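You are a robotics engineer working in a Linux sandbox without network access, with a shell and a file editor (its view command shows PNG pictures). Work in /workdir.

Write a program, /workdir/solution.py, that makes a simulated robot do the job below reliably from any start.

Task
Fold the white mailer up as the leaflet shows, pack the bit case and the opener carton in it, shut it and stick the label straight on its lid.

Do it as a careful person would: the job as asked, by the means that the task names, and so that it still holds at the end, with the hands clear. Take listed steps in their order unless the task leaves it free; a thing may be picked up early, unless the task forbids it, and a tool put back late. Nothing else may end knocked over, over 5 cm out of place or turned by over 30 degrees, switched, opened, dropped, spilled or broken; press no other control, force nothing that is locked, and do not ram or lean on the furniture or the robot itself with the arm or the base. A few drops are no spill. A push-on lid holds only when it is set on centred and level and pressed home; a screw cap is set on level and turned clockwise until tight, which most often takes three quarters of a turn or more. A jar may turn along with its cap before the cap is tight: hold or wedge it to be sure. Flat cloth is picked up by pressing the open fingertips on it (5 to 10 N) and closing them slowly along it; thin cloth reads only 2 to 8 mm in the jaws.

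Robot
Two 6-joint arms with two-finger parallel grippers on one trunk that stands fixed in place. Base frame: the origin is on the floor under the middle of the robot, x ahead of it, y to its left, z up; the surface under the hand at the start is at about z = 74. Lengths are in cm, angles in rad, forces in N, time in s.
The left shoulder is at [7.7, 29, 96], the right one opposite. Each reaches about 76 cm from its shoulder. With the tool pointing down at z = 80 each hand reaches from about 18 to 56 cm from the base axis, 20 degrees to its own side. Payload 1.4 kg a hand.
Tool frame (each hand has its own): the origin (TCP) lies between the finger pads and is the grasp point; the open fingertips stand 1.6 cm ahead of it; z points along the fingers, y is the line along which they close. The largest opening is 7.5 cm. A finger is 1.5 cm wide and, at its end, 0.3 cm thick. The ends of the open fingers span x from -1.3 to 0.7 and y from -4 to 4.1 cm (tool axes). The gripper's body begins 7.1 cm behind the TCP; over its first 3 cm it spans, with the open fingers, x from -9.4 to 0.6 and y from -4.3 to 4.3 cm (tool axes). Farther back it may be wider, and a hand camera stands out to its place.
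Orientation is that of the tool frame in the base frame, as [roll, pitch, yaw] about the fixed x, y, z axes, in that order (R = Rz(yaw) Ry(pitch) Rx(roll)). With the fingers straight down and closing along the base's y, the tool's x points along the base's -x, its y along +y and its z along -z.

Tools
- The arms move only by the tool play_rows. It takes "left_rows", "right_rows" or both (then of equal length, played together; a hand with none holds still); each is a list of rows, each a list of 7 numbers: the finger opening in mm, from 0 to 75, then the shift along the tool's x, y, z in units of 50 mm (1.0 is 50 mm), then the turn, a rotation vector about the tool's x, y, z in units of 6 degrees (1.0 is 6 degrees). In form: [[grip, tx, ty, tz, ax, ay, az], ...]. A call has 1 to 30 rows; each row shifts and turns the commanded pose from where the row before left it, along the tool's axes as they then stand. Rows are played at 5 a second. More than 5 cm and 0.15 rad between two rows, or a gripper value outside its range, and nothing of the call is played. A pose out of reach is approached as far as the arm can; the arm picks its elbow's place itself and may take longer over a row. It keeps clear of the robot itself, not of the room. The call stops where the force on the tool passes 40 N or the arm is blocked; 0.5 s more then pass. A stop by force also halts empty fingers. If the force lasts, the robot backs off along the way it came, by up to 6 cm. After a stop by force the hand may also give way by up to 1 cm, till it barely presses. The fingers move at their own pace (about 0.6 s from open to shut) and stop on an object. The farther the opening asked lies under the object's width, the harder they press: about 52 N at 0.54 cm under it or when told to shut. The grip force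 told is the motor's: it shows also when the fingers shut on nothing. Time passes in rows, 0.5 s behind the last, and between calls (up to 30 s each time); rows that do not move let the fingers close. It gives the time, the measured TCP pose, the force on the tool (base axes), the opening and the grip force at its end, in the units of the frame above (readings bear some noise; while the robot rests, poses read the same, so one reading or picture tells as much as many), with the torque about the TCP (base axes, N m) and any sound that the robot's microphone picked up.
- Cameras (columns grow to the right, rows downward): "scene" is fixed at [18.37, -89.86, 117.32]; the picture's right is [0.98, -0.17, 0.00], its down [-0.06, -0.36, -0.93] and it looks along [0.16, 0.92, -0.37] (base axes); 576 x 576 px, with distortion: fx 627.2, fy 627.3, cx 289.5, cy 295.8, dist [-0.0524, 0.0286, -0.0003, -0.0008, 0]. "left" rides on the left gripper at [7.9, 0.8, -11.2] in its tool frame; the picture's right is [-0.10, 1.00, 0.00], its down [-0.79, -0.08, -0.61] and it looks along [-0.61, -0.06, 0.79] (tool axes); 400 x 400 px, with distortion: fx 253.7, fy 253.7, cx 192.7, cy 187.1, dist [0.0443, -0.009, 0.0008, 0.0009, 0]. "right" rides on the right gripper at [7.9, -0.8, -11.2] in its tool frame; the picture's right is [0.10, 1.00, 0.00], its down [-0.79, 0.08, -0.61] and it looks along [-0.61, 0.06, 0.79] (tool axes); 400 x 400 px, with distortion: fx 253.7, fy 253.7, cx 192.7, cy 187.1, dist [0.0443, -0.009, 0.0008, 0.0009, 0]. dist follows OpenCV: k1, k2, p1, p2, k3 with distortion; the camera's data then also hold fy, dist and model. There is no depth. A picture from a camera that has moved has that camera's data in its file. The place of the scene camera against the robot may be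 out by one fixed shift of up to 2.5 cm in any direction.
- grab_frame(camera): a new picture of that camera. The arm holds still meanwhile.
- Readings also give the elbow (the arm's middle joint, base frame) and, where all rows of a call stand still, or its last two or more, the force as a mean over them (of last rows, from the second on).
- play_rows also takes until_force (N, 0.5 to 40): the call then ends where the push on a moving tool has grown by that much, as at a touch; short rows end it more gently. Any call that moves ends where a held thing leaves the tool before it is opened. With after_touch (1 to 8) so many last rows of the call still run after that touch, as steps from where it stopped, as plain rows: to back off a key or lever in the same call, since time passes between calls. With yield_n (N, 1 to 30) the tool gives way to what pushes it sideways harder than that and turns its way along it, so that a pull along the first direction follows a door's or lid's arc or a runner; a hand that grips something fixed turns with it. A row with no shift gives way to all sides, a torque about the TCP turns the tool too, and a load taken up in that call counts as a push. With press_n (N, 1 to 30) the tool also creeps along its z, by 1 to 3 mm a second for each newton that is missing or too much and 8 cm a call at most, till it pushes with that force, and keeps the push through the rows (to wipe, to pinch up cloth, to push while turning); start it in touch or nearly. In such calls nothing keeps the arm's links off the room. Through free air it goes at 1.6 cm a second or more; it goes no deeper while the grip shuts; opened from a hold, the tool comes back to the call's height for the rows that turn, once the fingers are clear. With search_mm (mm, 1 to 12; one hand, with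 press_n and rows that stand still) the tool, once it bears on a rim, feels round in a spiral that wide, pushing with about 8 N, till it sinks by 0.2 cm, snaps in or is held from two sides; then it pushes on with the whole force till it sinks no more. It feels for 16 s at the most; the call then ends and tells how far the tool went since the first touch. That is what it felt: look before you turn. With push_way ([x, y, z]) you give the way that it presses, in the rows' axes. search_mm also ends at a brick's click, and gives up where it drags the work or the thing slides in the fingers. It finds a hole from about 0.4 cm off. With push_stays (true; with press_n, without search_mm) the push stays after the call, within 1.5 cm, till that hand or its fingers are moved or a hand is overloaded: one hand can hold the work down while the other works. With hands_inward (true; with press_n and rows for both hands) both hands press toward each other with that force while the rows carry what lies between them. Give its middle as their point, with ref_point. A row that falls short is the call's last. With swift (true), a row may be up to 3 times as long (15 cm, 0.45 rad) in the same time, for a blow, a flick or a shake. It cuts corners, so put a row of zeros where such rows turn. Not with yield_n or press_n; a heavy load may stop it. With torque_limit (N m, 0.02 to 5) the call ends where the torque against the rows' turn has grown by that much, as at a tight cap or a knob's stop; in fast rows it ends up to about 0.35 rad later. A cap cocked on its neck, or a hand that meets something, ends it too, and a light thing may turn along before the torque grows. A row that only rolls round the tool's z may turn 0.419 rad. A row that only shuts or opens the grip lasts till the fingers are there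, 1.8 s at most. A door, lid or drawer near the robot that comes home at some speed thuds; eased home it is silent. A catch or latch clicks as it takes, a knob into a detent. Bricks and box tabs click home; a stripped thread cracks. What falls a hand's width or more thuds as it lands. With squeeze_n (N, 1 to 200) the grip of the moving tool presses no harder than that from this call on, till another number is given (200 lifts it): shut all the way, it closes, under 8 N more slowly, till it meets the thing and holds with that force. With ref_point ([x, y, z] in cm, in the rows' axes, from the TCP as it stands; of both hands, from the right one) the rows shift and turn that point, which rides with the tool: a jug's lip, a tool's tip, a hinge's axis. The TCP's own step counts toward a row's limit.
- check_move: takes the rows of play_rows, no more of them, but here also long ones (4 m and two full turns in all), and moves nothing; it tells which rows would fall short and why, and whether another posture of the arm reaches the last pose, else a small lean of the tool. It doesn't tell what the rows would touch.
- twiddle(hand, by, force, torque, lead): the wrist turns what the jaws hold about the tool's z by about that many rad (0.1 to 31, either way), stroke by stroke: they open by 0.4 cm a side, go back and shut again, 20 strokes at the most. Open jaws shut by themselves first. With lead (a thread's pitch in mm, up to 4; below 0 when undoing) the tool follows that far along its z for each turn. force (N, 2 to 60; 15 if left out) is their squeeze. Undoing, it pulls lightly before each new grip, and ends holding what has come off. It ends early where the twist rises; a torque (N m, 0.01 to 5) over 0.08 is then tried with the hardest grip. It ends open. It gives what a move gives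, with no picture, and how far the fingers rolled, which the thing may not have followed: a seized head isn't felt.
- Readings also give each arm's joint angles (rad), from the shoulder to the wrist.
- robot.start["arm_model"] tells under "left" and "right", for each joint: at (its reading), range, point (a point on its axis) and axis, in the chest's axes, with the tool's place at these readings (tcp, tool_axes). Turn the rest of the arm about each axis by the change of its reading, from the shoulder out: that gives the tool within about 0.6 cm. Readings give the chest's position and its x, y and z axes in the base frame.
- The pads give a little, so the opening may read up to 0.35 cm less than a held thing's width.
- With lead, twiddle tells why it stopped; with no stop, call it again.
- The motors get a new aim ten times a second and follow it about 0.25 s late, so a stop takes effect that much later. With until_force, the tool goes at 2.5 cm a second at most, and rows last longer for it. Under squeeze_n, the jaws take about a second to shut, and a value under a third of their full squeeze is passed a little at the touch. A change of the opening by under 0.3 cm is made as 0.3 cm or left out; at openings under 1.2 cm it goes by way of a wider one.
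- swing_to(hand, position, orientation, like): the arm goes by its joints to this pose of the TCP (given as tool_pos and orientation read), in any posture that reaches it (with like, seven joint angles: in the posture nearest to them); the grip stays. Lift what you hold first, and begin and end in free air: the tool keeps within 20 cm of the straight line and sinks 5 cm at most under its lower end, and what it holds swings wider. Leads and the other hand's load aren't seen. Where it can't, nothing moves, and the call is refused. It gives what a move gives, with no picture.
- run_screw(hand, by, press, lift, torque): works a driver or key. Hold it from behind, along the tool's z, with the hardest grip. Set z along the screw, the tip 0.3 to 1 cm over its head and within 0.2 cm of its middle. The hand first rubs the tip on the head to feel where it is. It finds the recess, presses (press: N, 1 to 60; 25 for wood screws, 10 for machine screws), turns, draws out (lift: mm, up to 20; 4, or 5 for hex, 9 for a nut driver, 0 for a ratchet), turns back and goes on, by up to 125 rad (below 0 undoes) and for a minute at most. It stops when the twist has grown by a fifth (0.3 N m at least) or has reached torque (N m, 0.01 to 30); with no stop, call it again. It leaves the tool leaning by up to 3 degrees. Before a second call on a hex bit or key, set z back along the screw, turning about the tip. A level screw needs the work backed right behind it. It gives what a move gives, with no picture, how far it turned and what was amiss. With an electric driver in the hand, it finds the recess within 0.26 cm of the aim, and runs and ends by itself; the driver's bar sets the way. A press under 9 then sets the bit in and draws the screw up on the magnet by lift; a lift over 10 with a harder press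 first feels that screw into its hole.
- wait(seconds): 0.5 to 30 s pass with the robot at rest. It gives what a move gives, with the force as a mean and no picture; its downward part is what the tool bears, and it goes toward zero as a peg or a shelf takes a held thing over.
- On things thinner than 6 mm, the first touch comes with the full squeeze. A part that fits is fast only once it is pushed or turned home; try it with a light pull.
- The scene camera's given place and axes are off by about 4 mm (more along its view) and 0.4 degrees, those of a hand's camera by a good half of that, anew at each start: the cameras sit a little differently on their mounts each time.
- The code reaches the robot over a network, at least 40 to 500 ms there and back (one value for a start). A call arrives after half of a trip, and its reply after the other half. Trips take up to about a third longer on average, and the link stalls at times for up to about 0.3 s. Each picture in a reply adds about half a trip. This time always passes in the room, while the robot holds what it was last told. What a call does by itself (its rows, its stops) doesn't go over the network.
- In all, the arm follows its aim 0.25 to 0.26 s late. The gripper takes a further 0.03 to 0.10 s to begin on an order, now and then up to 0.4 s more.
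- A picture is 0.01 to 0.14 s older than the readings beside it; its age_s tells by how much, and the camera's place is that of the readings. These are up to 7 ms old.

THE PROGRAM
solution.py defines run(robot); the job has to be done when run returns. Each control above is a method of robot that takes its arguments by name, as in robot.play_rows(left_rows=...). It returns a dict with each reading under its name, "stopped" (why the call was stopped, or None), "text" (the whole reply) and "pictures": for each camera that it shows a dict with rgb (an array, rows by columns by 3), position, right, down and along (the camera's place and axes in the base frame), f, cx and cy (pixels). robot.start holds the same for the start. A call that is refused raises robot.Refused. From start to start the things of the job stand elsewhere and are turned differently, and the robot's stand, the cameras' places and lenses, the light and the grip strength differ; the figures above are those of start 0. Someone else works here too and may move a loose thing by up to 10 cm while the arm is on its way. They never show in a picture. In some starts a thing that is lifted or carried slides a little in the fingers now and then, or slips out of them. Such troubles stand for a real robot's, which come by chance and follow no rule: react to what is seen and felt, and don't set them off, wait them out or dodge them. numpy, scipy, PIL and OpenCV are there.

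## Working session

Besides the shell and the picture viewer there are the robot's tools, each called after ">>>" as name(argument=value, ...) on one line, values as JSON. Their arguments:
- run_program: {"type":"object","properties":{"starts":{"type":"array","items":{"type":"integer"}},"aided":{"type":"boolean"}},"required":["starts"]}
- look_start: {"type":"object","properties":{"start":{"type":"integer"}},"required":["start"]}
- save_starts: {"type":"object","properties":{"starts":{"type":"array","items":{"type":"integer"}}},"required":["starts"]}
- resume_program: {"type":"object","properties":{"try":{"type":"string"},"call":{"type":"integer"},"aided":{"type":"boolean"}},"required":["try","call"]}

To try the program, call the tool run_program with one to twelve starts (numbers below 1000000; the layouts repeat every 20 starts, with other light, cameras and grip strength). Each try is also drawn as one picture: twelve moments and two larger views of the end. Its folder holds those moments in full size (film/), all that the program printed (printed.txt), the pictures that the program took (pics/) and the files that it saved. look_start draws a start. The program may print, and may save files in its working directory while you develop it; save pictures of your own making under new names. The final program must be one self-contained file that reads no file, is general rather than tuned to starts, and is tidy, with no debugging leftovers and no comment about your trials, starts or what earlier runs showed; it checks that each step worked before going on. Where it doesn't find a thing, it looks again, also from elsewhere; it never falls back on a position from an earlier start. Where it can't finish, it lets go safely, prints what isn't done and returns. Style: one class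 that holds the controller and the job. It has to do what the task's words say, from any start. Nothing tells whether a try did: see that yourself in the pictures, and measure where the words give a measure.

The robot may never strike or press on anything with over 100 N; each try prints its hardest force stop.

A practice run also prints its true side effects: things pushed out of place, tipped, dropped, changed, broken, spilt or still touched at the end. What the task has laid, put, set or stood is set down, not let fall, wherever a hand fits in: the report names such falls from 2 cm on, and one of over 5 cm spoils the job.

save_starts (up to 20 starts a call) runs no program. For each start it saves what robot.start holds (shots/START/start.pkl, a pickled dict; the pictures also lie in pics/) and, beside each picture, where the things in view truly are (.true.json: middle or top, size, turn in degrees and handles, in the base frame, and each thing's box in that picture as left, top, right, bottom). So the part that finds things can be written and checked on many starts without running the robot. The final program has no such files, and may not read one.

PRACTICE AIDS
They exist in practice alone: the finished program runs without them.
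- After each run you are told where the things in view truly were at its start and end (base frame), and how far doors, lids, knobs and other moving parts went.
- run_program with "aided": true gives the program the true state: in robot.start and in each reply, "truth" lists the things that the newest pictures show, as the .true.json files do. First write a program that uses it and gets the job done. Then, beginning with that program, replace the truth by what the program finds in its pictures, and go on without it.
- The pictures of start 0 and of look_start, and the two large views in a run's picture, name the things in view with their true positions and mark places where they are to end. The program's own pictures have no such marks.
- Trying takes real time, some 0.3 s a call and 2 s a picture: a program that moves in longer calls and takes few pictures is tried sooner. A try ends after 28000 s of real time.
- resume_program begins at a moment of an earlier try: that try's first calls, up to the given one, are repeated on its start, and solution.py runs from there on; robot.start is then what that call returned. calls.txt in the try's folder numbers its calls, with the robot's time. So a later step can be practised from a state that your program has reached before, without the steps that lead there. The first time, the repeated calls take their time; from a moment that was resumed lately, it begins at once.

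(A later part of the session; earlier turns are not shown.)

```bash
cd /workdir; ls; ls src dev; wc -l src/*; cat build.sh; cat src/1_geometry.py
```

```text
build.sh
crop.sh
dev
last.sh
pics
runs
sheet.sh
shots
solution.py
src
start0
tmp
dev:
__pycache__
ana.py
base.py
bm.py
cal1.py
cal2.py
cal3.py
cal4.py
cal5.py
cal6.py
chk.py
dbg.py
dp.py
dry.py
edge.py
endg.py
ex2.py
exp.py
flat.py
geo.py
hm.py
job.py
kin.py
lay.py
pipe.py
plan.py
show.py
snaps.py
tmpl.py
vis.py

src:
1_geometry.py
2_vision.py
3_control.py
4_steps.py
  345 src/1_geometry.py
  321 src/2_vision.py
  286 src/3_control.py
  477 src/4_steps.py
 1429 total
#!/bin/bash
cd /workdir; cat src/[0-9]_*.py > dev/job.py
"""Fold a roll-end mailer, pack it, shut it and label it, with two arms.

Lengths are in cm and angles in degrees; joint angles and rotation vectors are in rad.
A frame is (x, y, yaw) on the table top. The box frame lies under the middle of the mailer's floor,
with X towards the lid and Y to the left.
A way is a fingertip pose: (position, tool axes) or (position, tool axes, force to exert).
"""
import itertools

import cv2
import numpy as np
from scipy.ndimage import map_coordinates
from scipy.optimize import least_squares
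from scipy.spatial.transform import Rotation

LEFT, RIGHT = HANDS = ('left', 'right')
SIDE = {LEFT: 1, RIGHT: -1}
OTHER = {LEFT: RIGHT, RIGHT: LEFT}
TABLE = 74.0
ORIGIN = np.zeros(3)
EX, EY, EZ = np.eye(3)


# ---------------------------------------------------------------- rotations and frames

def vec(*values):
    return np.array(values, float)


def sin(angle):
    return np.sin(np.radians(angle))


def cos(angle):
    return np.cos(np.radians(angle))


def rotation(vector):
    return cv2.Rodrigues(np.array(vector, float))[0]


def rotation_vector(matrix):
    return Rotation.from_matrix(matrix).as_rotvec()


def rot_x(angle):
    return rotation(EX * np.radians(angle))


def rot_y(angle):
    return rotation(EY * np.radians(angle))


def rot_z(angle):
    return rotation(EZ * np.radians(angle))


def wrap(angle, period=360):
    return (angle + period / 2) % period - period / 2


def to_base(frame, points):
    return np.asarray(points, float) @ rot_z(frame[2]).T + (frame[0], frame[1], TABLE)


def to_frame(frame, points):
    return (np.asarray(points, float) - (frame[0], frame[1], TABLE)) @ rot_z(frame[2])


def way_to_base(frame, way):
    turn = rot_z(frame[2])
    return to_base(frame, way[0]), turn @ way[1], turn @ (way[2] if len(way) > 2 else ORIGIN)


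def blend(a, b, part):
    """The pose, with its force if it has one, that lies the given part of the way from a to b."""
    axes = a[1] @ rotation(part * rotation_vector(a[1].T @ b[1]))
    return (a[0] + part * (b[0] - a[0]), axes, *(f + part * (g - f) for f, g in zip(a[2:], b[2:])))


def gap(a, b):
    """Distance and turn (rad) between two poses."""
    return np.linalg.norm(b[0] - a[0]), np.linalg.norm(rotation_vector(a[1].T @ b[1]))


# ---------------------------------------------------------------- the arms

DOWN = np.diag([-1.0, 1.0, -1.0])
TIP = vec(0, 0, 1.6)
WRIST_TO_TCP = vec(4.405, 0, 16.63)
JOINT_RANGE = np.array([[-2.583, 3.019], [-1.536, 2.059], [0.035, 3.054],
                        [-1.536, 1.536], [0.035, 3.107], [-2.059, 2.059]])
JOINT_STIFFNESS = vec(200, 300, 250, 30, 15, 15)    # N m / rad
LINK_MASS = vec(1.4, 1.0, 0.45, 0.4, 0.6)           # kg
# Spread of an arm's errors: joint zeros, camera shift and turn, sag per N m, base shift and turn.
ERROR_SPREAD = np.r_[np.radians([1, 1, 1, 3, 3, 3]), [0.2] * 3, [0.004] * 3,
                     [0.002] * 3, [0.02] * 3, [1.0] * 3, [0.012] * 3]


def shoulder(hand):
    return vec(6, 30 * SIDE[hand], 96)


def forward(hand, q):
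    """TCP, tool axes, and a point and the direction of each joint's axis."""
    side = SIDE[hand]
    swing = rotation(-side * q[0] * EZ)
    upper = swing @ rotation(q[1] * EY)
    lower = swing @ rotation((q[1] + q[2] - np.pi / 2) * EY)
    link = swing @ rotation((q[1] + q[2] + q[3] - np.pi) * EY)
    wrist = link @ rotation(side * (q[4] - np.pi / 2) * EX)
    axes = wrist @ rotation(side * q[5] * EZ) @ DOWN
    points = np.cumsum([shoulder(hand), 2 * swing[:, 0], 26.4 * upper[:, 2], lower @ (24.5, 0, 6),
                        -7.4 * link[:, 2], ORIGIN], axis=0)
    directions = np.array([-side * EZ, *[swing[:, 1]] * 3, side * link[:, 0], side * wrist[:, 2]])
    return points[5] + axes @ WRIST_TO_TCP, axes, points, directions


def inverse(hand, tcp, axes):
    """Joint angles for a pose, and how far they stay from the nearest limit (negative: out of reach)."""
    side = SIDE[hand]
    wrist = tcp - axes @ WRIST_TO_TCP - shoulder(hand)
    swing = np.arctan2(wrist[1], wrist[0])
    m = rotation(-swing * EZ) @ axes @ DOWN
    pitch = np.arctan2(m[0, 2], m[2, 2])
    out = np.hypot(wrist[0], wrist[1]) - 2 + 7.4 * np.sin(pitch)
    up = wrist[2] + 7.4 * np.cos(pitch)
    upper, lower = 26.4, np.hypot(24.5, 6)
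    stretch = (out ** 2 + up ** 2 - upper ** 2 - lower ** 2) / (2 * upper * lower)
    bend = np.arccos(np.clip(stretch, -1, 1))
    lift = np.arctan2(out, up) - np.arctan2(lower * np.sin(bend), upper + lower * np.cos(bend))
    elbow = bend - np.arctan2(24.5, 6) + np.pi / 2
    q = vec(-side * swing, lift, elbow, pitch - lift - elbow + np.pi,
            np.pi / 2 - side * np.arcsin(np.clip(m[1, 2], -1, 1)), side * np.arctan2(m[1, 0], m[1, 1]))
    slack = min((q - JOINT_RANGE[:, 0]).min(), (JOINT_RANGE[:, 1] - q).min(), bend - 0.25 - max(stretch - 1, 0))
    return q, slack


def trunk_gap(tcp, axes):
    """How far the hand's camera and wrist stay from the robot's own foot."""
    points = tcp + np.array([(7.9, 0, -11.2), (-4.4, 0, -16.6), (-4.4, 0, -21)]) @ axes.T
    return np.maximum(points[:, 0] - 16, points[:, 2] - 86.5).min() - 3


def gravity_torques(hand, q):
    _, axes, points, directions = forward(hand, q)
    centres = np.vstack([(points[1:4] + points[2:5]) / 2, points[4] + [axes @ (0, 0, 2), axes @ (0.5, 0, 9)]])
    levers = np.cross(centres[None] - points[:, None], -0.0981 * EZ)
    carried = np.arange(1, 6)[None] >= np.arange(6)[:, None]
    return (np.einsum('jlk,jk->jl', levers, directions) * carried) @ LINK_MASS


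def true_pose(hand, q, torques, errors):
    """Where the TCP really is at these joint readings."""
    tcp, axes = forward(hand, q + errors[:6] + errors[12:18] * torques)[:2]
    pivot, lean = vec(35, 0, TABLE), rotation(errors[21:24])
    return lean @ (tcp - pivot) + pivot + errors[18:21], lean @ axes


# ---------------------------------------------------------------- the mailer

CARD = 0.26
FLOOR_X, WALL, LID = 5.4, 6.32, 10.43
LID_TOP = WALL + CARD / 2
SIZES = {'bit case': vec(10, 4.8, 1.9), 'opener carton': vec(12.8, 4.2, 1.8), 'label': vec(8, 5.8, 0)}
LABEL_HEIGHT = 7.5


def mailer_panels():
    """For each panel of the flat blank: its parent, a point and the direction of its crease, its outline."""
    def whole(half):
        return np.array(half + [(x, -y) for x, y in half[::-1]])

    panels = {
        'floor': (None, None, None, whole([(-5.4, 9.33), (5.4, 9.33)])),
        'front': ('floor', vec(-5.4, 0, 0), EY, whole([(-11.6, 9), (-5.4, 9)])),
        'back': ('floor', vec(5.4, 0, 0), -EY, whole([(5.4, 9), (11.72, 9)])),
        'lid': ('back', vec(11.72, 0, 0), -EY, whole([(11.72, 8.15), (22.15, 8.15)])),
        'tuck': ('lid', vec(22.15, 0, 0), -EY,
                 whole([(22.15, 7.75), (25.6, 7.75), (26.7, 7.45), (27.55, 6.6), (27.85, 5.5)]))}
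    flaps = {
        'front ear': ('front', [(-11.45, 9), (-11.35, 11.3), (-9.95, 13.75), (-6.1, 13.75), (-5.75, 13.4),
                                (-5.75, 9)]),
        'back ear': ('back', [(5.75, 9), (5.75, 13.4), (6.1, 13.75), (9.95, 13.75), (11.4, 11.4), (11.55, 9)]),
        'wing': ('lid', [(12.05, 8.15), (12.05, 9), (12.35, 9.9), (13.1, 11), (14.4, 12.2), (16.5, 13.5),
                         (19.6, 13.5), (21.55, 8.15)]),
        'outer': ('floor', [(-5.55, 9.33), (-5.55, 15.65), (5.55, 15.65), (5.55, 9.33)]),
        'top': ('{} outer', [(-5.2, 15.65), (-5.2, 16.32), (5.2, 16.32), (5.2, 15.65)]),
        'inner': ('{} top', [(-5.2, 16.32), (-4.85, 22.25), (4.85, 22.25), (5.2, 16.32)])}
    for hand, side in SIDE.items():
        for name, (parent, outline) in flaps.items():
            panels[f'{hand} {name}'] = (parent.format(hand), vec(0, side * outline[0][1], 0), side * EX,
                                        np.array(outline)[::side] * (1, side))
    return panels


PANELS = mailer_panels()


def panel_poses(folds):
    """For each panel, the turn and shift that take it from the flat blank to the given folds."""
    poses = {'floor': (np.eye(3), ORIGIN)}
    for name, (parent, point, direction, _) in PANELS.items():
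        if parent:
            turn, shift = poses[parent]
            fold, crease = rotation(direction * np.radians(folds.get(name, 0))), point + EZ * CARD / 2
            poses[name] = turn @ fold, turn @ (crease - fold @ crease) + shift
    return poses


# ---------------------------------------------------------------- ways round the mailer

def tool(yaw=0, pitch=0, roll=0):
    """Fingers down, then rolled towards +y, pitched towards +x and turned about the vertical."""
    return rot_z(yaw) @ rot_y(-pitch) @ rot_x(roll) @ DOWN


def sided(hand, point, yaw=0, pitch=0, roll=0):
    """A way that is given for the left hand, mirrored if it is for the right."""
    side = SIDE[hand]
    return vec(*point) * (1, side, 1), tool(side * yaw, pitch, side * roll)


def shifted(way, x=0, y=0, z=0):
    return (way[0] + vec(x, y, z), *way[1:])


def pushing(way, force):
    return way[0], way[1], -force * EZ


def by_finger(way, finger, grip):
    """The way that puts the inner face of one finger (+1 or -1 along the tool's y) at this way's point."""
    return (way[0] - way[1][:, 1] * finger * grip / 20, *way[1:])


def slope(angle):
    """Direction that rises from +X by this angle; slope(angle + 90) is a panel's inside."""
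    return vec(cos(angle), 0, sin(angle))


def lid_crease(back):
    return vec(FLOOR_X, 0, CARD / 2) + WALL * slope(back)


def lid_lift(angle, grip=75):
    """The left hand's lower finger under the lid, which rises in line with the back wall."""
    radius, y, pitch, tilt = (np.interp(angle, [0, 15, 30, 45, 60, 75], values) for values in (
        [11.6, 11.5, 11.5, 11.8, 12.3, 12.5], [10.3, 9, 8, 7, 6.6, 6.5],
        [112, 105, 92, 78, 60, 45], [-22, -18, -14, -10, -4, 0]))
    point = vec(FLOOR_X, y, CARD / 2) + radius * slope(angle)
    return by_finger((point, rot_y(90 - angle) @ tool(-90, pitch) @ rot_x(tilt)), 1, grip)


def lid_pinch(back, lid, force=0):
    """The left hand's pinch on the lid; both angles are taken from the table."""
    return pushing((lid_crease(back) + 6.2 * slope(lid) + 6.5 * EY, rot_y(90 - lid) @ tool(-90, 45)), force)


def back_push(angle, force=0, off=0.5):
    """The right fingertips on the outside of the back wall."""
    point = vec(FLOOR_X, -2.5, CARD / 2) + 5.2 * slope(angle) - off * slope(angle + 90)
    return point, tool(90, 22, 12), force * vec(-0.25, 0, -0.97)


def front_push(angle, force=0, radius=5.0):
    """The right fingertips on the outside of the front wall."""
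    point = vec(-FLOOR_X, -5.5, CARD / 2) + radius * slope(180 - angle) + 0.5 * slope(270 - angle)
    axes = tool(90, np.interp(angle, [25, 110], [25, 32]), np.interp(angle, [25, 80, 150], [-36, -20, -10]))
    return point, axes, force * vec(0.28, 0, -0.96)


def front_pinch(angle, force=0, radius=3.2, pitch=35, y=-4.5):
    """The right hand's pinch on the front wall."""
    point = vec(-FLOOR_X, y, CARD / 2) + radius * slope(180 - angle)
    return pushing((point, rot_y(angle - 90) @ tool(90, pitch)), force)


def side_pinch(hand, z=3.0, force=0, y=9.0, roll=0):
    """A pinch from above on the hand's own double side wall."""
    return pushing((vec(-1, SIDE[hand] * y, z), rot_x(SIDE[hand] * roll) @ tool(0, 33)), force)


def ear_point(hand, wall, angle, upright):
    """A point just outside the end of an ear of the 'front' or 'back' wall."""
    ear = f'{hand} {wall} ear'
    turn, shift = panel_poses({wall: upright, ear: angle})[ear]
    return turn @ (7.4 if wall == 'back' else -7.4, SIDE[hand] * 12.6, -0.6) + shift


def flap_push(hand, y, z, pitch, roll, grip=0, x=-1.5):
    """The finger nearer to the box under or against the long side flap."""
    return by_finger(sided(hand, (x, y + 0.3, z), 0, pitch, roll), -SIDE[hand], grip)


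def astride(hand, inner, outer):
    """The way and the grip that put the fingertips at these (y, z) on both sides of a side wall."""
    span, middle = np.subtract(outer, inner), np.add(inner, outer) / 2
    roll = np.degrees(np.arctan2(span[1], span[0]))
    return side_pinch(hand, middle[1], y=middle[0], roll=roll), 10 * np.hypot(*span)


def tuck_pinch(back, lid, tuck, radius=2.2, y=-3.5):
    """The right hand's pinch on the tuck flap."""
    point = lid_crease(back) + LID * slope(lid) + radius * slope(lid + tuck) + y * EY
    return point, rot_y(90 - lid - tuck) @ tool(90, 46)


def wing_pinch(hand, back, lid, wing, depth=1.8, aside=0, along=5.3):
    """A pinch on the hand's own lid wing."""
    side = SIDE[hand]
    point = lid_crease(back) + along * slope(lid) + depth * sin(wing) * slope(lid + 90)
    point[1] = side * (8.15 + aside + depth * cos(wing))
    return point, rot_y(-lid) @ rot_x(side * (wing - 90)) @ tool(0, -3)


def wing_clamp(hand, back, lid, y, over, grip=None):
    """The way and the grip with one finger behind the lid and one on its wing, `over` above the lid."""
    side, skew = SIDE[hand], np.interp(lid, [80, 115], [12, 0])
    if grip is None:
        grip = 10 * ((8.15 - y) * sin(skew) + (over + 0.2) * cos(skew))
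    finger = lid_crease(back) + 4.8 * slope(lid) + over * slope(lid + 90) + side * y * EY
    across = cos(skew) * slope(lid + 90) - side * sin(skew) * EY
    return (finger - grip / 20 * across, rot_y(90 - lid) @ rot_z(side * skew) @ tool(-90 * side, 73)), grip


def lid_push(back, lid, force=0, off=0.6):
    """The left fingertips on the outside of the lid."""
    point = lid_crease(back) + 8 * slope(lid) - off * slope(lid + 90) + 1.2 * EY
    return pushing((point, tool(-90, 45)), force)


def tuck_push(back, lid, tuck, radius=3.8):
    """The right fingertips on the outside of the tuck flap."""
    angle = lid + tuck
    off = np.interp(angle, [180, 250], [0.6, 0.45])
    point = lid_crease(back) + LID * slope(lid) + radius * slope(angle) - off * slope(angle + 90) - 1.2 * EY
    return point, rot_y(-np.interp(angle, [190, 240], [0, 15])) @ tool(90, 45)


def label_axes(droop, skew):
    """Fingers along +X, closing up and down, then turned by skew and pointed down by droop."""
    return rot_y(droop) @ rot_z(skew) @ np.array([EY, EZ, EX]).T
```

```bash
cd /workdir; cat src/2_vision.py
```

```text
# ---------------------------------------------------------------- pictures
# A shot is a picture's dict with the camera's place ('eye', 'axes') and maps of 'hue', 'green' and 'light',
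# all three measured from the table's wood.

def project(shot, points):
    local = (points - shot['eye']) @ shot['axes']
    depth = np.maximum(local[..., 2], 1e-3)
    x, y = np.clip(local[..., 0] / depth, -2, 2), np.clip(local[..., 1] / depth, -2, 2)
    k1, k2, p1, p2, k3 = shot['dist']
    r2 = x * x + y * y
    radial = 1 + r2 * (k1 + r2 * (k2 + r2 * k3))
    return np.stack([shot['f'] * (x * radial + 2 * p1 * x * y + p2 * (r2 + 2 * x * x)) + shot['cx'],
                     shot['fy'] * (y * radial + 2 * p2 * x * y + p1 * (r2 + 2 * y * y)) + shot['cy']], -1)


def top_view(shot, image, xs, ys, height):
    """The image laid on a level plane; rows follow xs and columns ys. Unseen places are 0."""
    points = np.stack([*np.meshgrid(xs, ys, indexing='ij'), np.full((len(xs), len(ys)), TABLE + height)], -1)
    pixels = project(shot, points).astype(np.float32)
    return cv2.remap(image.astype(np.float32), pixels[..., 0], pixels[..., 1], cv2.INTER_LINEAR)


def sample(image, pixels):
    return map_coordinates(image, [pixels[..., 1], pixels[..., 0]], order=1, cval=np.nan)


def shades(rgb):
    """Blueness, greenness and brightness, all logarithmic. Card is bluer than the table's wood."""
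    smooth = cv2.GaussianBlur(rgb.astype(np.float32), (0, 0), 0.7) + 2
    return np.log(smooth[..., 2] / smooth[..., 0]), np.log(smooth[..., 1] / smooth[..., 0]), np.log(smooth.mean(2))


def wood_hue(shot, hue):
    """The hue of the table top, or None if too little of the table is in view."""
    xs, ys = np.arange(25, 60, 0.5), np.arange(-45, 45, 0.5)
    lit = top_view(shot, shot['light'], xs, ys, 0) > np.log(45)
    hues = top_view(shot, hue, xs, ys, 0)[lit]
    if len(hues) < 1000:
        return None
    return float(np.median(hues[hues < np.percentile(hues, 10) + 0.2]))


def card_votes(shot):
    """+1 where the picture shows card, -1 where it shows wood."""
    wood = (np.abs(shot['hue']) < 0.2) & (shot['light'] > -0.9)
    return ((shot['hue'] > 0.28) & (shot['light'] > -0.15)).astype(np.float32) - wood


def match_blank(shots, guess, span, turn):
    """The frame near the guess in which the flat blank best covers the card seen, and the cm² that agree."""
    cell, half = 0.4, 32
    offsets = np.arange(-half - span, half + span, cell)
    votes = sum(top_view(shot, card_votes(shot), guess[0] + offsets, guess[1] + offsets, CARD) for shot in shots)
    best = (-np.inf, None)
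    for yaw in guess[2] + np.arange(-turn, turn + 1, 2.0):
        blank = np.zeros((round(2 * half / cell),) * 2, np.uint8)
        for *_, outline in PANELS.values():
            corners = (outline @ rot_z(yaw)[:2, :2].T + half) / cell
            cv2.fillPoly(blank, [np.round(corners[:, ::-1] * 8).astype(np.int32)], 1, shift=3)
        template = 2 * blank.astype(np.float32) - cv2.dilate(blank, np.ones((11, 11), np.uint8))
        scores = cv2.matchTemplate(np.clip(votes, -1, 1), template, cv2.TM_CCORR) * cell ** 2
        row, column = np.unravel_index(scores.argmax(), scores.shape)
        if scores[row, column] > best[0]:
            best = scores[row, column], vec(guess[0] + row * cell - span, guess[1] + column * cell - span, yaw)
    return best[1], best[0]


def patches(shot, mask, height, trim=1):
    """Frame, length and width of each patch that the mask makes on a level plane, without spurs under trim mm."""
    xs, ys = np.arange(16, 72, 0.1), np.arange(-62, 62, 0.1)
    image = (top_view(shot, mask, xs, ys, height) > 0.5).astype(np.uint8)
    image = cv2.morphologyEx(image, cv2.MORPH_CLOSE, cv2.getStructuringElement(cv2.MORPH_ELLIPSE, (9, 9)))
    cv2.fillPoly(image, cv2.findContours(image, cv2.RETR_EXTERNAL, cv2.CHAIN_APPROX_SIMPLE)[0], 1)
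    image = cv2.morphologyEx(image, cv2.MORPH_OPEN, cv2.getStructuringElement(cv2.MORPH_ELLIPSE, (trim, trim)))
    found = []
    for contour in cv2.findContours(image, cv2.RETR_EXTERNAL, cv2.CHAIN_APPROX_SIMPLE)[0]:
        if cv2.contourArea(contour) > 500:
            (column, row), (wide, high), angle = cv2.minAreaRect(contour)
            frame = vec(xs[0] + row / 10, ys[0] + column / 10, wrap(90 * (wide > high) - angle, 180))
            found.append((frame, vec(max(wide, high), min(wide, high)) / 10 + 0.1))
    return found


def spot(shot, name):
    """The frame in which the shot shows the thing, and by how much its size there is off; None if unseen."""
    size = SIZES[name]
    if name == 'label':
        found = [patch for patch in patches(shot, (shot['hue'] > 0.2) & (shot['light'] > 0), LABEL_HEIGHT, 13)
                 if (top_view(shot, np.abs(shot['light'] + 2) < 1.5, *(patch[0][:2, None] + np.arange(-7, 8)),
                              LABEL_HEIGHT) > 0.5).mean() > 0.2]
    else:
        mask = shot['green'] > 0.4 if name == 'bit case' else (shot['green'] < -0.4) & (shot['hue'] < -0.4)
        found = patches(shot, mask & (shot['light'] > -1.8), size[2] / 2)
    return min(((frame, np.abs(seen - size[:2]).max()) for frame, seen in found), key=lambda x: x[1], default=None)


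# ---------------------------------------------------------------- fitting the mailer's edges to pictures
# A state gives the box frame ('x', 'y', 'yaw') and the angle of each panel that is folded.

def borders(outline):
    """Start, direction, length and outward normal of each side of a clockwise outline."""
    sides = np.roll(outline, -1, 0) - outline
    lengths = np.linalg.norm(sides, axis=1)
    directions = sides / lengths[:, None]
    return outline, directions, lengths, directions[:, ::-1] * (-1, 1)


def inside(outline, points):
    starts, _, _, normals = borders(outline)
    return (points @ normals.T <= (starts * normals).sum(1)).all(1)


def rim_samples():
    """Points along the panels' borders in the flat blank: place, outward normal, panel, cut edge or crease."""
    rows = []
    for index, (*_, outline) in enumerate(PANELS.values()):
        for start, direction, length, normal in zip(*borders(outline)):
            count = int(length / 0.55) if length > 1 else 0
            rows += [(*(start + direction * length * (i + 0.5) / count), *normal, index) for i in range(count)]
    rows = np.array([row for row in rows if row[0] > -11.5 or abs(row[1]) > 1.4])
    beyond = rows[:, :2] + 0.1 * rows[:, 2:4]
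    cut = ~np.any([inside(outline, beyond) for *_, outline in PANELS.values()], axis=0)
    return (np.c_[rows[:, :2], np.full(len(rows), CARD / 2)], np.c_[rows[:, 2:4], np.zeros(len(rows))],
            rows[:, 4].astype(int), cut)


RIM_POINTS, RIM_NORMALS, RIM_PANEL, RIM_CUT = rim_samples()


def frame_of(state):
    return vec(state['x'], state['y'], state['yaw'])


def placed_panels(state):
    """Turns and shifts from the flat blank to the base frame, in the order of PANELS."""
    turn, poses = rot_z(state['yaw']), panel_poses(state).values()
    return np.array([turn @ pose[0] for pose in poses]), to_base(frame_of(state), [pose[1] for pose in poses])


def first_card(placed, eye, points):
    """How far along the line from the eye to each point the first panel is met (1 at the point)."""
    nearest = np.full(len(points), np.inf)
    for (*_, outline), turn, shift in zip(PANELS.values(), *placed):
        start, rays = (eye - shift) @ turn, (points - eye) @ turn
        part = (CARD / 2 - start[2]) / np.where(np.abs(rays[:, 2]) < 1e-9, 1e-9, rays[:, 2])
        met = (part > 0) & inside(outline, start[:2] + part[:, None] * rays[:, :2])
        nearest = np.where(met, np.minimum(nearest, part), nearest)
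    return nearest


def visible_rim(state, shot):
    """The rim samples where the shot should show card ending: points, outward normals and panels."""
    placed = turns, shifts = placed_panels(state)
    turn = turns[RIM_PANEL]
    middles = np.einsum('nij,nj->ni', turn, RIM_POINTS) + shifts[RIM_PANEL]
    normals = np.einsum('nij,nj->ni', turn, RIM_NORMALS)
    sights = shot['eye'] - middles
    distances = np.linalg.norm(sights, axis=1)
    sights /= distances[:, None]
    facing = (turn[:, :, 2] * sights).sum(1)
    points = middles + turn[:, :, 2] * np.sign(facing)[:, None] * CARD / 2
    across = normals - sights * (normals * sights).sum(1)[:, None]
    across /= np.linalg.norm(across, axis=1)[:, None]
    unhidden = first_card(placed, shot['eye'], points - 0.1 * across) > 1 - 0.15 / distances
    outermost = np.isinf(first_card(placed, shot['eye'], points + 0.4 * across))
    edge_shows = RIM_CUT & ((normals * sights).sum(1) * CARD * shot['f'] / distances > 0.8)
    keep = unhidden & (outermost | edge_shows) & (np.abs(facing) > 0.12)
    return points[keep], normals[keep], np.cross(turn[:, :, 2], normals)[keep], RIM_PANEL[keep]


def image_normals(shot, points, normals, tangents):
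    """Pixels of the points, and the unit vectors that lead straight out over the edge in the picture."""
    pixels = project(shot, points)
    along = project(shot, points + 0.05 * tangents) - pixels
    out = along[:, ::-1] * (1, -1) / np.maximum(np.linalg.norm(along, axis=1), 1e-9)[:, None]
    return pixels, out * np.sign(((project(shot, points + 0.05 * normals) - pixels) * out).sum(1))[:, None]


def find_edges(shot, pixels, out, reach):
    """How far out from each pixel card ends, within reach; NaN where no such edge is seen."""
    offsets = np.arange(-reach - 2, reach + 2.1, 0.25)
    along = out[:, ::-1] * (1, -1)
    lines = pixels[:, None, None] + offsets[:, None, None] * out[:, None, None] \
        + vec(-1, 0, 1)[:, None] * along[:, None, None]
    hue, light = sample(shot['hue'], lines).mean(2), sample(shot['light'], lines).mean(2)
    white = hue + 0.5 * light
    drop = white[:, 4:-12] - white[:, 12:-4]
    card = (hue[:, :-16] > 0.2) & (light[:, :-16] > -0.5)
    ends = (hue[:, :-16] - np.minimum(hue[:, 12:-4], hue[:, 16:]) > 0.1) & (light[:, 16:] > -1.2)
    peaks = (drop >= np.roll(drop, 1, 1)) & (drop > np.roll(drop, -1, 1)) & (drop > 0.1)
    peaks[:, [0, -1]] = False
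    merit = np.where(card & ends & peaks, np.minimum(drop, 0.3) * (1 - 0.5 * np.abs(offsets[8:-8]) / reach), 0)
    return np.where(merit.max(1) > 0, offsets[8:-8][merit.argmax(1)], np.nan)


def levers(state, names, points, panels):
    """How each point moves per unit of each named value of the state."""
    turns, shifts = placed_panels(state)
    order = list(PANELS)
    moves = []
    for name in names:
        if name in ('x', 'y'):
            moves.append(np.tile(EX if name == 'x' else EY, (len(points), 1)))
        elif name == 'yaw':
            moves.append(np.radians(np.cross(EZ, points - to_base(frame_of(state), ORIGIN))))
        else:
            index, (_, point, direction, _) = order.index(name), PANELS[name]
            carried = np.isin(panels, [order.index(panel) for panel in borne_by(name)])
            crease = turns[index] @ point + shifts[index]
            moves.append(np.radians(np.cross(turns[index] @ direction, points - crease)) * carried[:, None])
    return np.reshape(moves, (len(names), len(points), 3))


def borne_by(name):
    return [name] + [panel for child in PANELS if PANELS[child][0] == name for panel in borne_by(child)]


def fit_edges(shots, state, prior, spreads, camera_spread, reaches):
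    """Adjust the values named in spreads, and the shots' cameras, till the mailer's rim lies on the edges seen.

    Returns the state, its covariance (the named values, then shift and turn of each camera)
    and, for each sample that found an edge, how many pixels it is left off by.
    """
    state, names = dict(state), list(spreads)
    sigma = np.r_[[spreads[name] for name in names], np.tile(np.repeat(camera_spread, 3), len(shots))]
    moved = np.r_[[state[name] - prior[name] for name in names], np.zeros(6 * len(shots))]
    for reach in reaches:
        slopes, misses = [], []
        for number, shot in enumerate(shots):
            points, normals, tangents, panels = visible_rim(state, shot)
            pixels, out = image_normals(shot, points, normals, tangents)
            miss = find_edges(shot, pixels, out, reach)
            found = np.isfinite(miss)
            points, pixels, out = points[found], pixels[found], out[found]
            gradient = np.stack([((project(shot, points + 0.01 * axis) - pixels) * out).sum(1) / 0.01
                                 for axis in np.eye(3)], 1)
            block, first = np.zeros((len(points), len(sigma))), len(names) + 6 * number
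            block[:, :len(names)] = (levers(state, names, points, panels[found]) * gradient).sum(2).T
            block[:, first:first + 6] = np.c_[-gradient, np.cross(gradient, points - shot['eye'])]
            slopes.append(block)
            misses.append(miss[found])
        slopes, misses, step = np.vstack(slopes), np.concatenate(misses), np.zeros(len(sigma))
        for _ in range(5):
            weights = 1 / (1 + ((misses - slopes @ step) / max(0.6, reach / 4)) ** 2)
            normal = slopes.T @ (slopes * weights[:, None]) + np.diag(sigma ** -2)
            step = np.linalg.solve(normal, slopes.T @ (weights * misses) - moved / sigma ** 2)
        moved += step
        for name, change in zip(names, step):
            state[name] += change
        for shot, change in zip(shots, step[len(names):].reshape(-1, 6)):
            shot['eye'], shot['axes'] = shot['eye'] + change[:3], rotation(change[3:]) @ shot['axes']
    return state, np.linalg.inv(normal), misses - slopes @ step


def flat_state(frame):
    return dict(dict.fromkeys(PANELS, 0.0), x=frame[0], y=frame[1], yaw=frame[2])


def locate_camera(shot, guess):
    """The camera's place and axes in the flat blank's frame, and their covariance; None if the fit is poor."""
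    frame, _ = match_blank([shot], guess, 12, 12)
    shot = dict(shot, eye=to_frame(frame, shot['eye']) + TABLE * EZ, axes=rot_z(-frame[2]) @ shot['axes'])
    state = flat_state(ORIGIN)
    _, covariance, misses = fit_edges([shot], state, state, {}, (3, 0.15), (12, 8, 5, 3, 2, 2))
    if (np.abs(misses) < 0.7).sum() < max(40, 0.7 * len(misses)):
        return None
    return shot['eye'] - TABLE * EZ, shot['axes'], covariance


# ---------------------------------------------------------------- calibration

SCENE_SPREAD = np.r_[[1.5] * 3, [0.01] * 3]
POSE_SCATTER = np.diag(np.r_[[0.07] * 3, [0.003] * 3] ** 2)


def camera_pose(mount, errors):
    """Place and axes of a camera, from its mount as read with a picture and the errors of what carries it."""
    if mount['camera'] == 'scene':
        return mount['eye'] + errors[:3], rotation(errors[3:]) @ mount['axes']
    tcp, axes = true_pose(mount['camera'], mount['joints'], mount['torques'], errors)
    return tcp + axes @ (mount['eye'] + errors[6:9]), axes @ rotation(errors[9:12]) @ mount['axes']


def calibrate(sightings, errors, frames):
    """The errors of the arms and cameras, and the blank's frames, that best explain the sightings.

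    A sighting is (mount, index of the frame, result of locate_camera). Also returns each one's misfit.
    """
    spreads = {LEFT: ERROR_SPREAD, RIGHT: ERROR_SPREAD, 'scene': SCENE_SPREAD}
    sigma = np.concatenate(list(spreads.values()))
    cuts = np.cumsum([len(spread) for spread in spreads.values()])
    whiteners = [np.linalg.inv(np.linalg.cholesky(seen[2] + POSE_SCATTER)) for *_, seen in sightings]

    def unpack(x):
        return dict(zip(spreads, np.split(x[:cuts[-1]] * sigma, cuts))), x[cuts[-1]:].reshape(-1, 3)

    def misfits(x):
        errors, frames = unpack(x)
        rows = []
        for (mount, index, seen), whitener in zip(sightings, whiteners):
            eye, axes = camera_pose(mount, errors[mount['camera']])
            turn = rotation_vector(rot_z(-frames[index][2]) @ axes @ seen[1].T)
            rows.append(whitener @ np.r_[to_frame(frames[index], eye) - seen[0], turn])
        return np.array(rows)

    x = np.r_[np.concatenate([errors[camera] for camera in spreads]) / sigma, np.ravel(frames)]
    pull = np.diag(np.r_[np.ones(cuts[-1]), np.full(3 * len(frames), 1e-3)])
    centre = np.r_[np.zeros(cuts[-1]), np.ravel(frames)]
    for _ in range(3):
        start, base = x, misfits(x)
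        slopes = np.stack([(misfits(x + 1e-3 * unit) - base) / 1e-3 for unit in np.eye(len(x))], -1)
        weights = np.ones(len(base))
        for _ in range(10):
            weighted = (slopes * weights[:, None, None]).reshape(-1, len(x)).T
            x = start - np.linalg.solve(weighted @ slopes.reshape(-1, len(x)) + pull,
                                        weighted @ base.ravel() + pull @ (start - centre))
            misfit = np.linalg.norm(base + slopes @ (x - start), axis=1)
            weights = 1 / (1 + (misfit / 5) ** 2) ** 2
    return *unpack(x), misfit
```

```bash
cd /workdir; cat src/3_control.py
```

```text
# ---------------------------------------------------------------- the job

# Left-hand poses (point, yaw, pitch, roll) from which the flat blank is seen; the right hand mirrors them.
WIDE_STATIONS = [((11, 12, 13), 10, 10, 0), ((-4, 20, 16), 5, 0, -55), ((-9, 14, 18), -40, 40, 5),
                 ((4, 24, 15), -50, 55, 0), ((12, 16, 13), -105, 0, 10)]
CLOSE_STATIONS = [((0, 12, 7), -100, 25, -20), ((14, 17, 10), -105, -10, 0), ((12, 9, 10), -110, 40, 5),
                  ((-8, 21, 20), -60, 40, 20), ((7, 10, 6), -30, 50, 15), ((6, 15, 9), 20, 65, -5),
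                  ((7, 7, 10), 25, 45, -60), ((-10, 7, 11), 5, -10, -45)]
LOOKOUT = ((-1, 21, 15), -70, 25, 0)
PARKED = ((-3, 36, 18), -60, 30, 0)

# Where the mailer stands for the front and back walls and the left side, for the right side, and afterwards.
FIRST_PLACE, SECOND_PLACE, TUCK_PLACE, LAST_PLACE = vec(39, 3, 8), vec(38, 16.5, 0), vec(37, 3, 0), vec(39, 9, 7)

# Grip force for what is packed, in the order of packing, and how far onto the label the fingers reach.
ITEMS = {'bit case': 20, 'opener carton': 10}
LABEL_GRIP = 1.5


class MailerJob:
    def __init__(self, robot):
        self.robot = robot
        self.reading = robot.start
        self.errors = {LEFT: np.zeros(24), RIGHT: np.zeros(24), 'scene': np.zeros(6)}
        self.sightings, self.blank_frames = [], []
        self.wood_hues = {camera: [] for camera in self.errors}
        self.box = ORIGIN.copy()
        self.folds = dict.fromkeys(PANELS, 0.0)
        self.items = {}
        self.grips = {hand: 10 * self.opening(hand) for hand in HANDS}
        self.commanded, self.aims = {}, {}
        for hand in HANDS:
            self.rest(hand)

    # ------------------------------------------------------------ controller

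    @staticmethod
    def expect(condition, complaint):
        if not condition:
            raise RuntimeError(complaint)

    def opening(self, hand):
        return self.reading[f'{hand}_opening']

    def read_pose(self, hand):
        return (vec(*self.reading[f'{hand}_tool_pos']),
                Rotation.from_euler('xyz', self.reading[f'{hand}_orientation']).as_matrix())

    def corrected(self, hand, tcp, axes):
        q = inverse(hand, tcp, axes)[0]
        return true_pose(hand, q, gravity_torques(hand, q), self.errors[hand])

    def tip(self, hand, frame=None):
        """The way at which the hand is, in the given frame or the box frame."""
        frame = self.box if frame is None else frame
        tcp, axes = self.corrected(hand, *self.read_pose(hand))
        return to_frame(frame, tcp + axes @ TIP), rot_z(-frame[2]) @ axes

    def aim(self, hand, frame=None):
        """The way to which the hand was last sent, without its force."""
        frame = self.box if frame is None else frame
        return to_frame(frame, self.aims[hand][0]), rot_z(-frame[2]) @ self.aims[hand][1]

    def rest(self, hand):
        """Take the place where the hand is as the start of its next move."""
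        self.commanded[hand] = self.read_pose(hand)
        self.aims[hand] = way_to_base(ORIGIN, self.tip(hand, ORIGIN))

    def command_for(self, hand, tip, axes, force):
        """The pose to ask for so that the soft, misreading arm stands at the tip pose and exerts the force."""
        goal = tip - axes @ TIP
        tcp, turn = goal, axes
        for _ in range(3):
            got = self.corrected(hand, tcp, turn)
            tcp, turn = tcp + goal - got[0], axes @ got[1].T @ turn
        if not force.any():
            return tcp, turn
        q = inverse(hand, tcp, turn)[0]
        _, _, points, directions = forward(hand, q)
        torques = np.cross(directions, tcp + turn @ TIP - points) @ force / 100
        return forward(hand, q + torques / JOINT_STIFFNESS)[:2]

    def slack(self, hand, ways, frame):
        """How far (rad) the joints stay from their limits at these ways; less if the hand nears the trunk."""
        poses = [self.command_for(hand, *way_to_base(frame, way)) for way in ways]
        return min(min(inverse(hand, *pose)[1], trunk_gap(*pose) / 12) for pose in poses)

    def rows_to(self, poses):
        """Rows for each hand that lead from its commanded pose to the given one."""
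        gaps = np.array([gap(self.commanded[hand], pose) for hand, pose in poses.items()])
        count = int((gaps / (4.9, 0.147)).max()) + 1
        rows = {hand: [] for hand in poses}
        for hand, pose in poses.items():
            first = last = self.commanded[hand]
            for i in range(count):
                now = blend(first, pose, (i + 1) / count)
                shift, turn = (now[0] - last[0]) @ last[1], rotation_vector(last[1].T @ now[1])
                rows[hand].append(np.r_[self.grips[hand], shift / 5, np.degrees(turn) / 6].tolist())
                last = now
            self.commanded[hand] = pose
        return rows

    def play(self, path, **options):
        """Play a list of {hand: pose}. Returns why it stopped early, or None."""
        parts = [self.rows_to(poses) for poses in path]
        rows = {hand: [row for part in parts for row in part[hand]] for hand in path[0]}
        for first in range(0, max(map(len, rows.values())), 30):
            self.reading = self.robot.play_rows(
                **{f'{hand}_rows': rows[hand][first:first + 30] for hand in rows}, **options)
            stop = self.reading['stopped'] or ('out of reach' if 'out of reach' in self.reading['text'] else None)
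            if stop:
                for hand in rows:
                    self.rest(hand)
                return str(stop)
        return None

    def move(self, routes, grip=None, step=2.5, free=False, frame=None, **options):
        """Take the hands through their ways together; a shorter route waits at its end.

        After a move through free air, part of the lag that is left is made up in the next move.
        """
        frame = self.box if frame is None else frame
        path, legs = [], []
        for leg in range(max(map(len, routes.values()))):
            goals = {hand: way_to_base(frame, ways[min(leg, len(ways) - 1)]) for hand, ways in routes.items()}
            count = 1
            for hand, goal in goals.items():
                distance, turn = gap(self.aims[hand], goal)
                load = np.linalg.norm(goal[2] - self.aims[hand][2])
                count = max(count, *np.ceil([distance / step, (turn + 0.012 * load) / 0.12, load / 5]).astype(int))
            path += [{hand: self.command_for(hand, *blend(self.aims[hand], goal, (i + 1) / count))
                      for hand, goal in goals.items()} for i in range(count)]
            self.aims.update(goals)
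        if grip is not None:
            self.grips.update(dict.fromkeys(routes, float(np.clip(grip, 0, 75))))
        stop = self.play(path, **options)
        if stop and 'held thing' in stop:
            return self.move({hand: ways[-1:] for hand, ways in routes.items()}, grip, step, free, frame, **options)
        self.expect(not stop, f'a move was stopped ({stop})')
        if free:
            for hand in routes:
                self.commanded[hand] = blend(self.commanded[hand], self.read_pose(hand), 0.6)

    def go(self, hand, *ways, **options):
        self.move({hand: ways}, **options)

    def both(self, route, **options):
        self.move({hand: route(hand) for hand in HANDS}, **options)

    def swing(self, hand, way, frame=None):
        """Ways from the hand's aim to the given way that are straight in joint space and do not dip."""
        frame = self.box if frame is None else frame
        ends = self.aims[hand], way_to_base(frame, way)
        q = [inverse(hand, end[0] - end[1] @ TIP, end[1])[0] for end in ends]
        ways = []
        for part in (0.25, 0.5, 0.75):
            tcp, axes = forward(hand, q[0] + part * (q[1] - q[0]))[:2]
            tip = tcp + axes @ TIP
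            tip[2] = max(tip[2], min(ends[0][0][2], ends[1][0][2]))
            ways.append((to_frame(frame, tip), rot_z(-frame[2]) @ axes))
        return ways + [way]

    def fly(self, hand, *ways, frame=None, **options):
        """A free move to the first way by the joints, and on through the others."""
        self.go(hand, *self.swing(hand, ways[0], frame), *ways[1:], frame=frame, **{'step': 4, 'free': True, **options})

    def set_grip(self, grip, *hands, **options):
        self.grips.update(dict.fromkeys(hands, float(np.clip(grip, 0, 75))))
        self.play([{hand: self.commanded[hand] for hand in hands}], **options)

    def holds(self, hand, least=0.12, most=0.45):
        return self.grips[hand] == 0 and least <= self.opening(hand) <= most

    def pinch(self, hand, what, least=0.12, most=0.45, **options):
        self.set_grip(0, hand, **options)
        self.expect(self.holds(hand, least, most), f'the {hand} hand missed {what}')

    def press(self, routes, force, **options):
        """Come down on the last way of each route, feel the height there and bear on it."""
        self.move({hand: [*ways[:-1], shifted(ways[-1], z=1.5)] for hand, ways in routes.items()},
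                  free=True, **options)
        self.move({hand: [shifted(ways[-1], z=-0.4)] for hand, ways in routes.items()}, step=0.7)
        felt = {hand: shifted(ways[-1], z=self.tip(hand)[0][2] - ways[-1][0][2]) for hand, ways in routes.items()}
        self.move({hand: [pushing(way, force)] for hand, way in felt.items()})
        return felt

    def wait(self, seconds):
        self.reading = self.robot.wait(seconds=seconds)

    # ------------------------------------------------------------ seeing

    def develop(self, camera, picture):
        """The shot for a picture taken at the present readings."""
        left, _, right = np.linalg.svd(np.c_[picture['right'], picture['down'], picture['along']])
        mount = {'camera': camera, 'eye': vec(*picture['position']), 'axes': left @ right}
        if camera in HANDS:
            tcp, axes = self.read_pose(camera)
            q = inverse(camera, tcp, axes)[0]
            mount.update(eye=(mount['eye'] - tcp) @ axes, axes=axes.T @ mount['axes'],
                         joints=q, torques=gravity_torques(camera, q))
        shot = {'fy': picture['f'], 'dist': np.zeros(5), **picture, 'mount': mount}
        shot['eye'], shot['axes'] = camera_pose(mount, self.errors[camera])
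        hue, shot['green'], shot['light'] = shades(picture['rgb'])
        hues, wood = self.wood_hues[camera], wood_hue(shot, hue)
        if wood is not None and len(hues) < 9:
            hues.append(wood)
        shot['hue'] = hue - (np.median(hues) if hues else -0.4)
        table = (np.abs(shot['hue']) < 0.12) & (shot['light'] > np.log(35))
        for shade, usual in (('green', -0.2), ('light', np.log(110))):
            shot[shade] -= np.median(shot[shade][table]) if table.sum() > 500 else usual
        return shot

    def shoot(self, camera):
        return self.develop(camera, self.robot.grab_frame(camera=camera)['pictures'][camera])

    def withdraw(self, *hands, to=LOOKOUT, via=()):
        """Open the hands and take them to where their cameras overlook the mailer."""
        self.move({hand: self.swing(hand, sided(hand, *to)) for hand in hands}, grip=75, step=4, free=True)

    def look(self, spreads=None, cameras=(LEFT, RIGHT, 'scene')):
        """Bring the box frame, and the folds named in spreads, up to date."""
        raise NotImplementedError

    def find_blank(self, shots=None):
        """Search the whole table for the flat blank, if need be from several places."""
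        for stand in (None, ((26, 22, 22), -25, 5, 0), ((30, 34, 18), -60, 20, 0), ((34, 12, 24), 0, -5, 0)):
            if stand:
                self.both(lambda hand: self.swing(hand, sided(hand, *stand), ORIGIN),
                          grip=75, step=4, free=True, frame=ORIGIN)
            if stand or not shots:
                shots = [self.shoot(camera) for camera in self.errors]
            frame, area = match_blank(shots, vec(35, -5, 0), 28, 60)
            if area > 800:
                self.box = frame
                return
        self.expect(False, 'the flat mailer was not found')

    def survey(self, stations):
        """Look at the flat blank from the stations and calibrate arms and cameras on it."""
        index = len(self.blank_frames)
        frame = vec(np.clip(self.box[0], 30, 36), np.clip(self.box[1], -8, 8), 0)
        sightings = []
        for number, station in enumerate(stations):
            self.both(lambda hand: self.swing(hand, sided(hand, *station), frame),
                      grip=75, step=4, free=True, frame=frame)
            for camera in (self.errors if number == 1 else HANDS):
                shot = self.shoot(camera)
                seen = locate_camera(shot, self.box)
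                if seen:
                    sightings.append((shot['mount'], index, seen))
        errors, frames, misfits = calibrate(self.sightings + sightings, self.errors, self.blank_frames + [self.box])
        for hand in HANDS:
            good = sum(mount['camera'] == hand and misfit < 7
                       for (mount, *_), misfit in zip(sightings, misfits[len(self.sightings):]))
            self.expect(good >= 0.7 * len(stations), 'the pictures of the flat mailer do not agree')
        self.sightings += sightings
        self.errors, self.blank_frames, self.box = errors, list(frames), frames[-1].copy()
        for hand in HANDS:
            self.aims[hand] = way_to_base(ORIGIN, self.tip(hand, ORIGIN))

    def overlook(self, hand, point, distance):
        """The way, in the base frame, from which the hand's camera best looks down on the point."""
        def way(yaw, pitch):
            axes = tool(yaw, pitch)
            return point - axes @ (3.5 - 0.3 * distance, 0, distance), axes

        def merit(choice):
            return min(self.slack(hand, [way(*choice)], ORIGIN), 0.25) - abs(choice[1] + 15) / 400 - abs(choice[0]) / 3000

        return way(*max(itertools.product(range(-60, 61, 20), range(-15, 46, 10)), key=merit))

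    def find(self, hand, name, near=None):
        """Look for a thing on the hand's side of the table, and again from close above till it is seen whole."""
        height = LABEL_HEIGHT if name == 'label' else 0
        places = [vec(x, SIDE[hand] * y, height) for x, y in ((42, 34), (34, 24), (52, 26), (48, 44), (32, 42))]
        for place in ([] if near is None else [vec(*near[:2], height)]) + places:
            distance = 12 if near is not None and (place[:2] == near[:2]).all() else 22 - height
            for _ in range(4):
                self.fly(hand, self.overlook(hand, place, distance), grip=75, frame=ORIGIN)
                seen = spot(self.shoot(hand), name)
                if not seen or seen[1] > 9 or SIDE[hand] * seen[0][1] < 0:
                    break
                if seen[1] < 1 and np.linalg.norm(seen[0][:2] - place[:2]) < 4 and distance == 12:
                    return seen[0]
                place, distance = vec(*seen[0][:2], height), 12
        self.expect(False, f'the {name} was not found')
```

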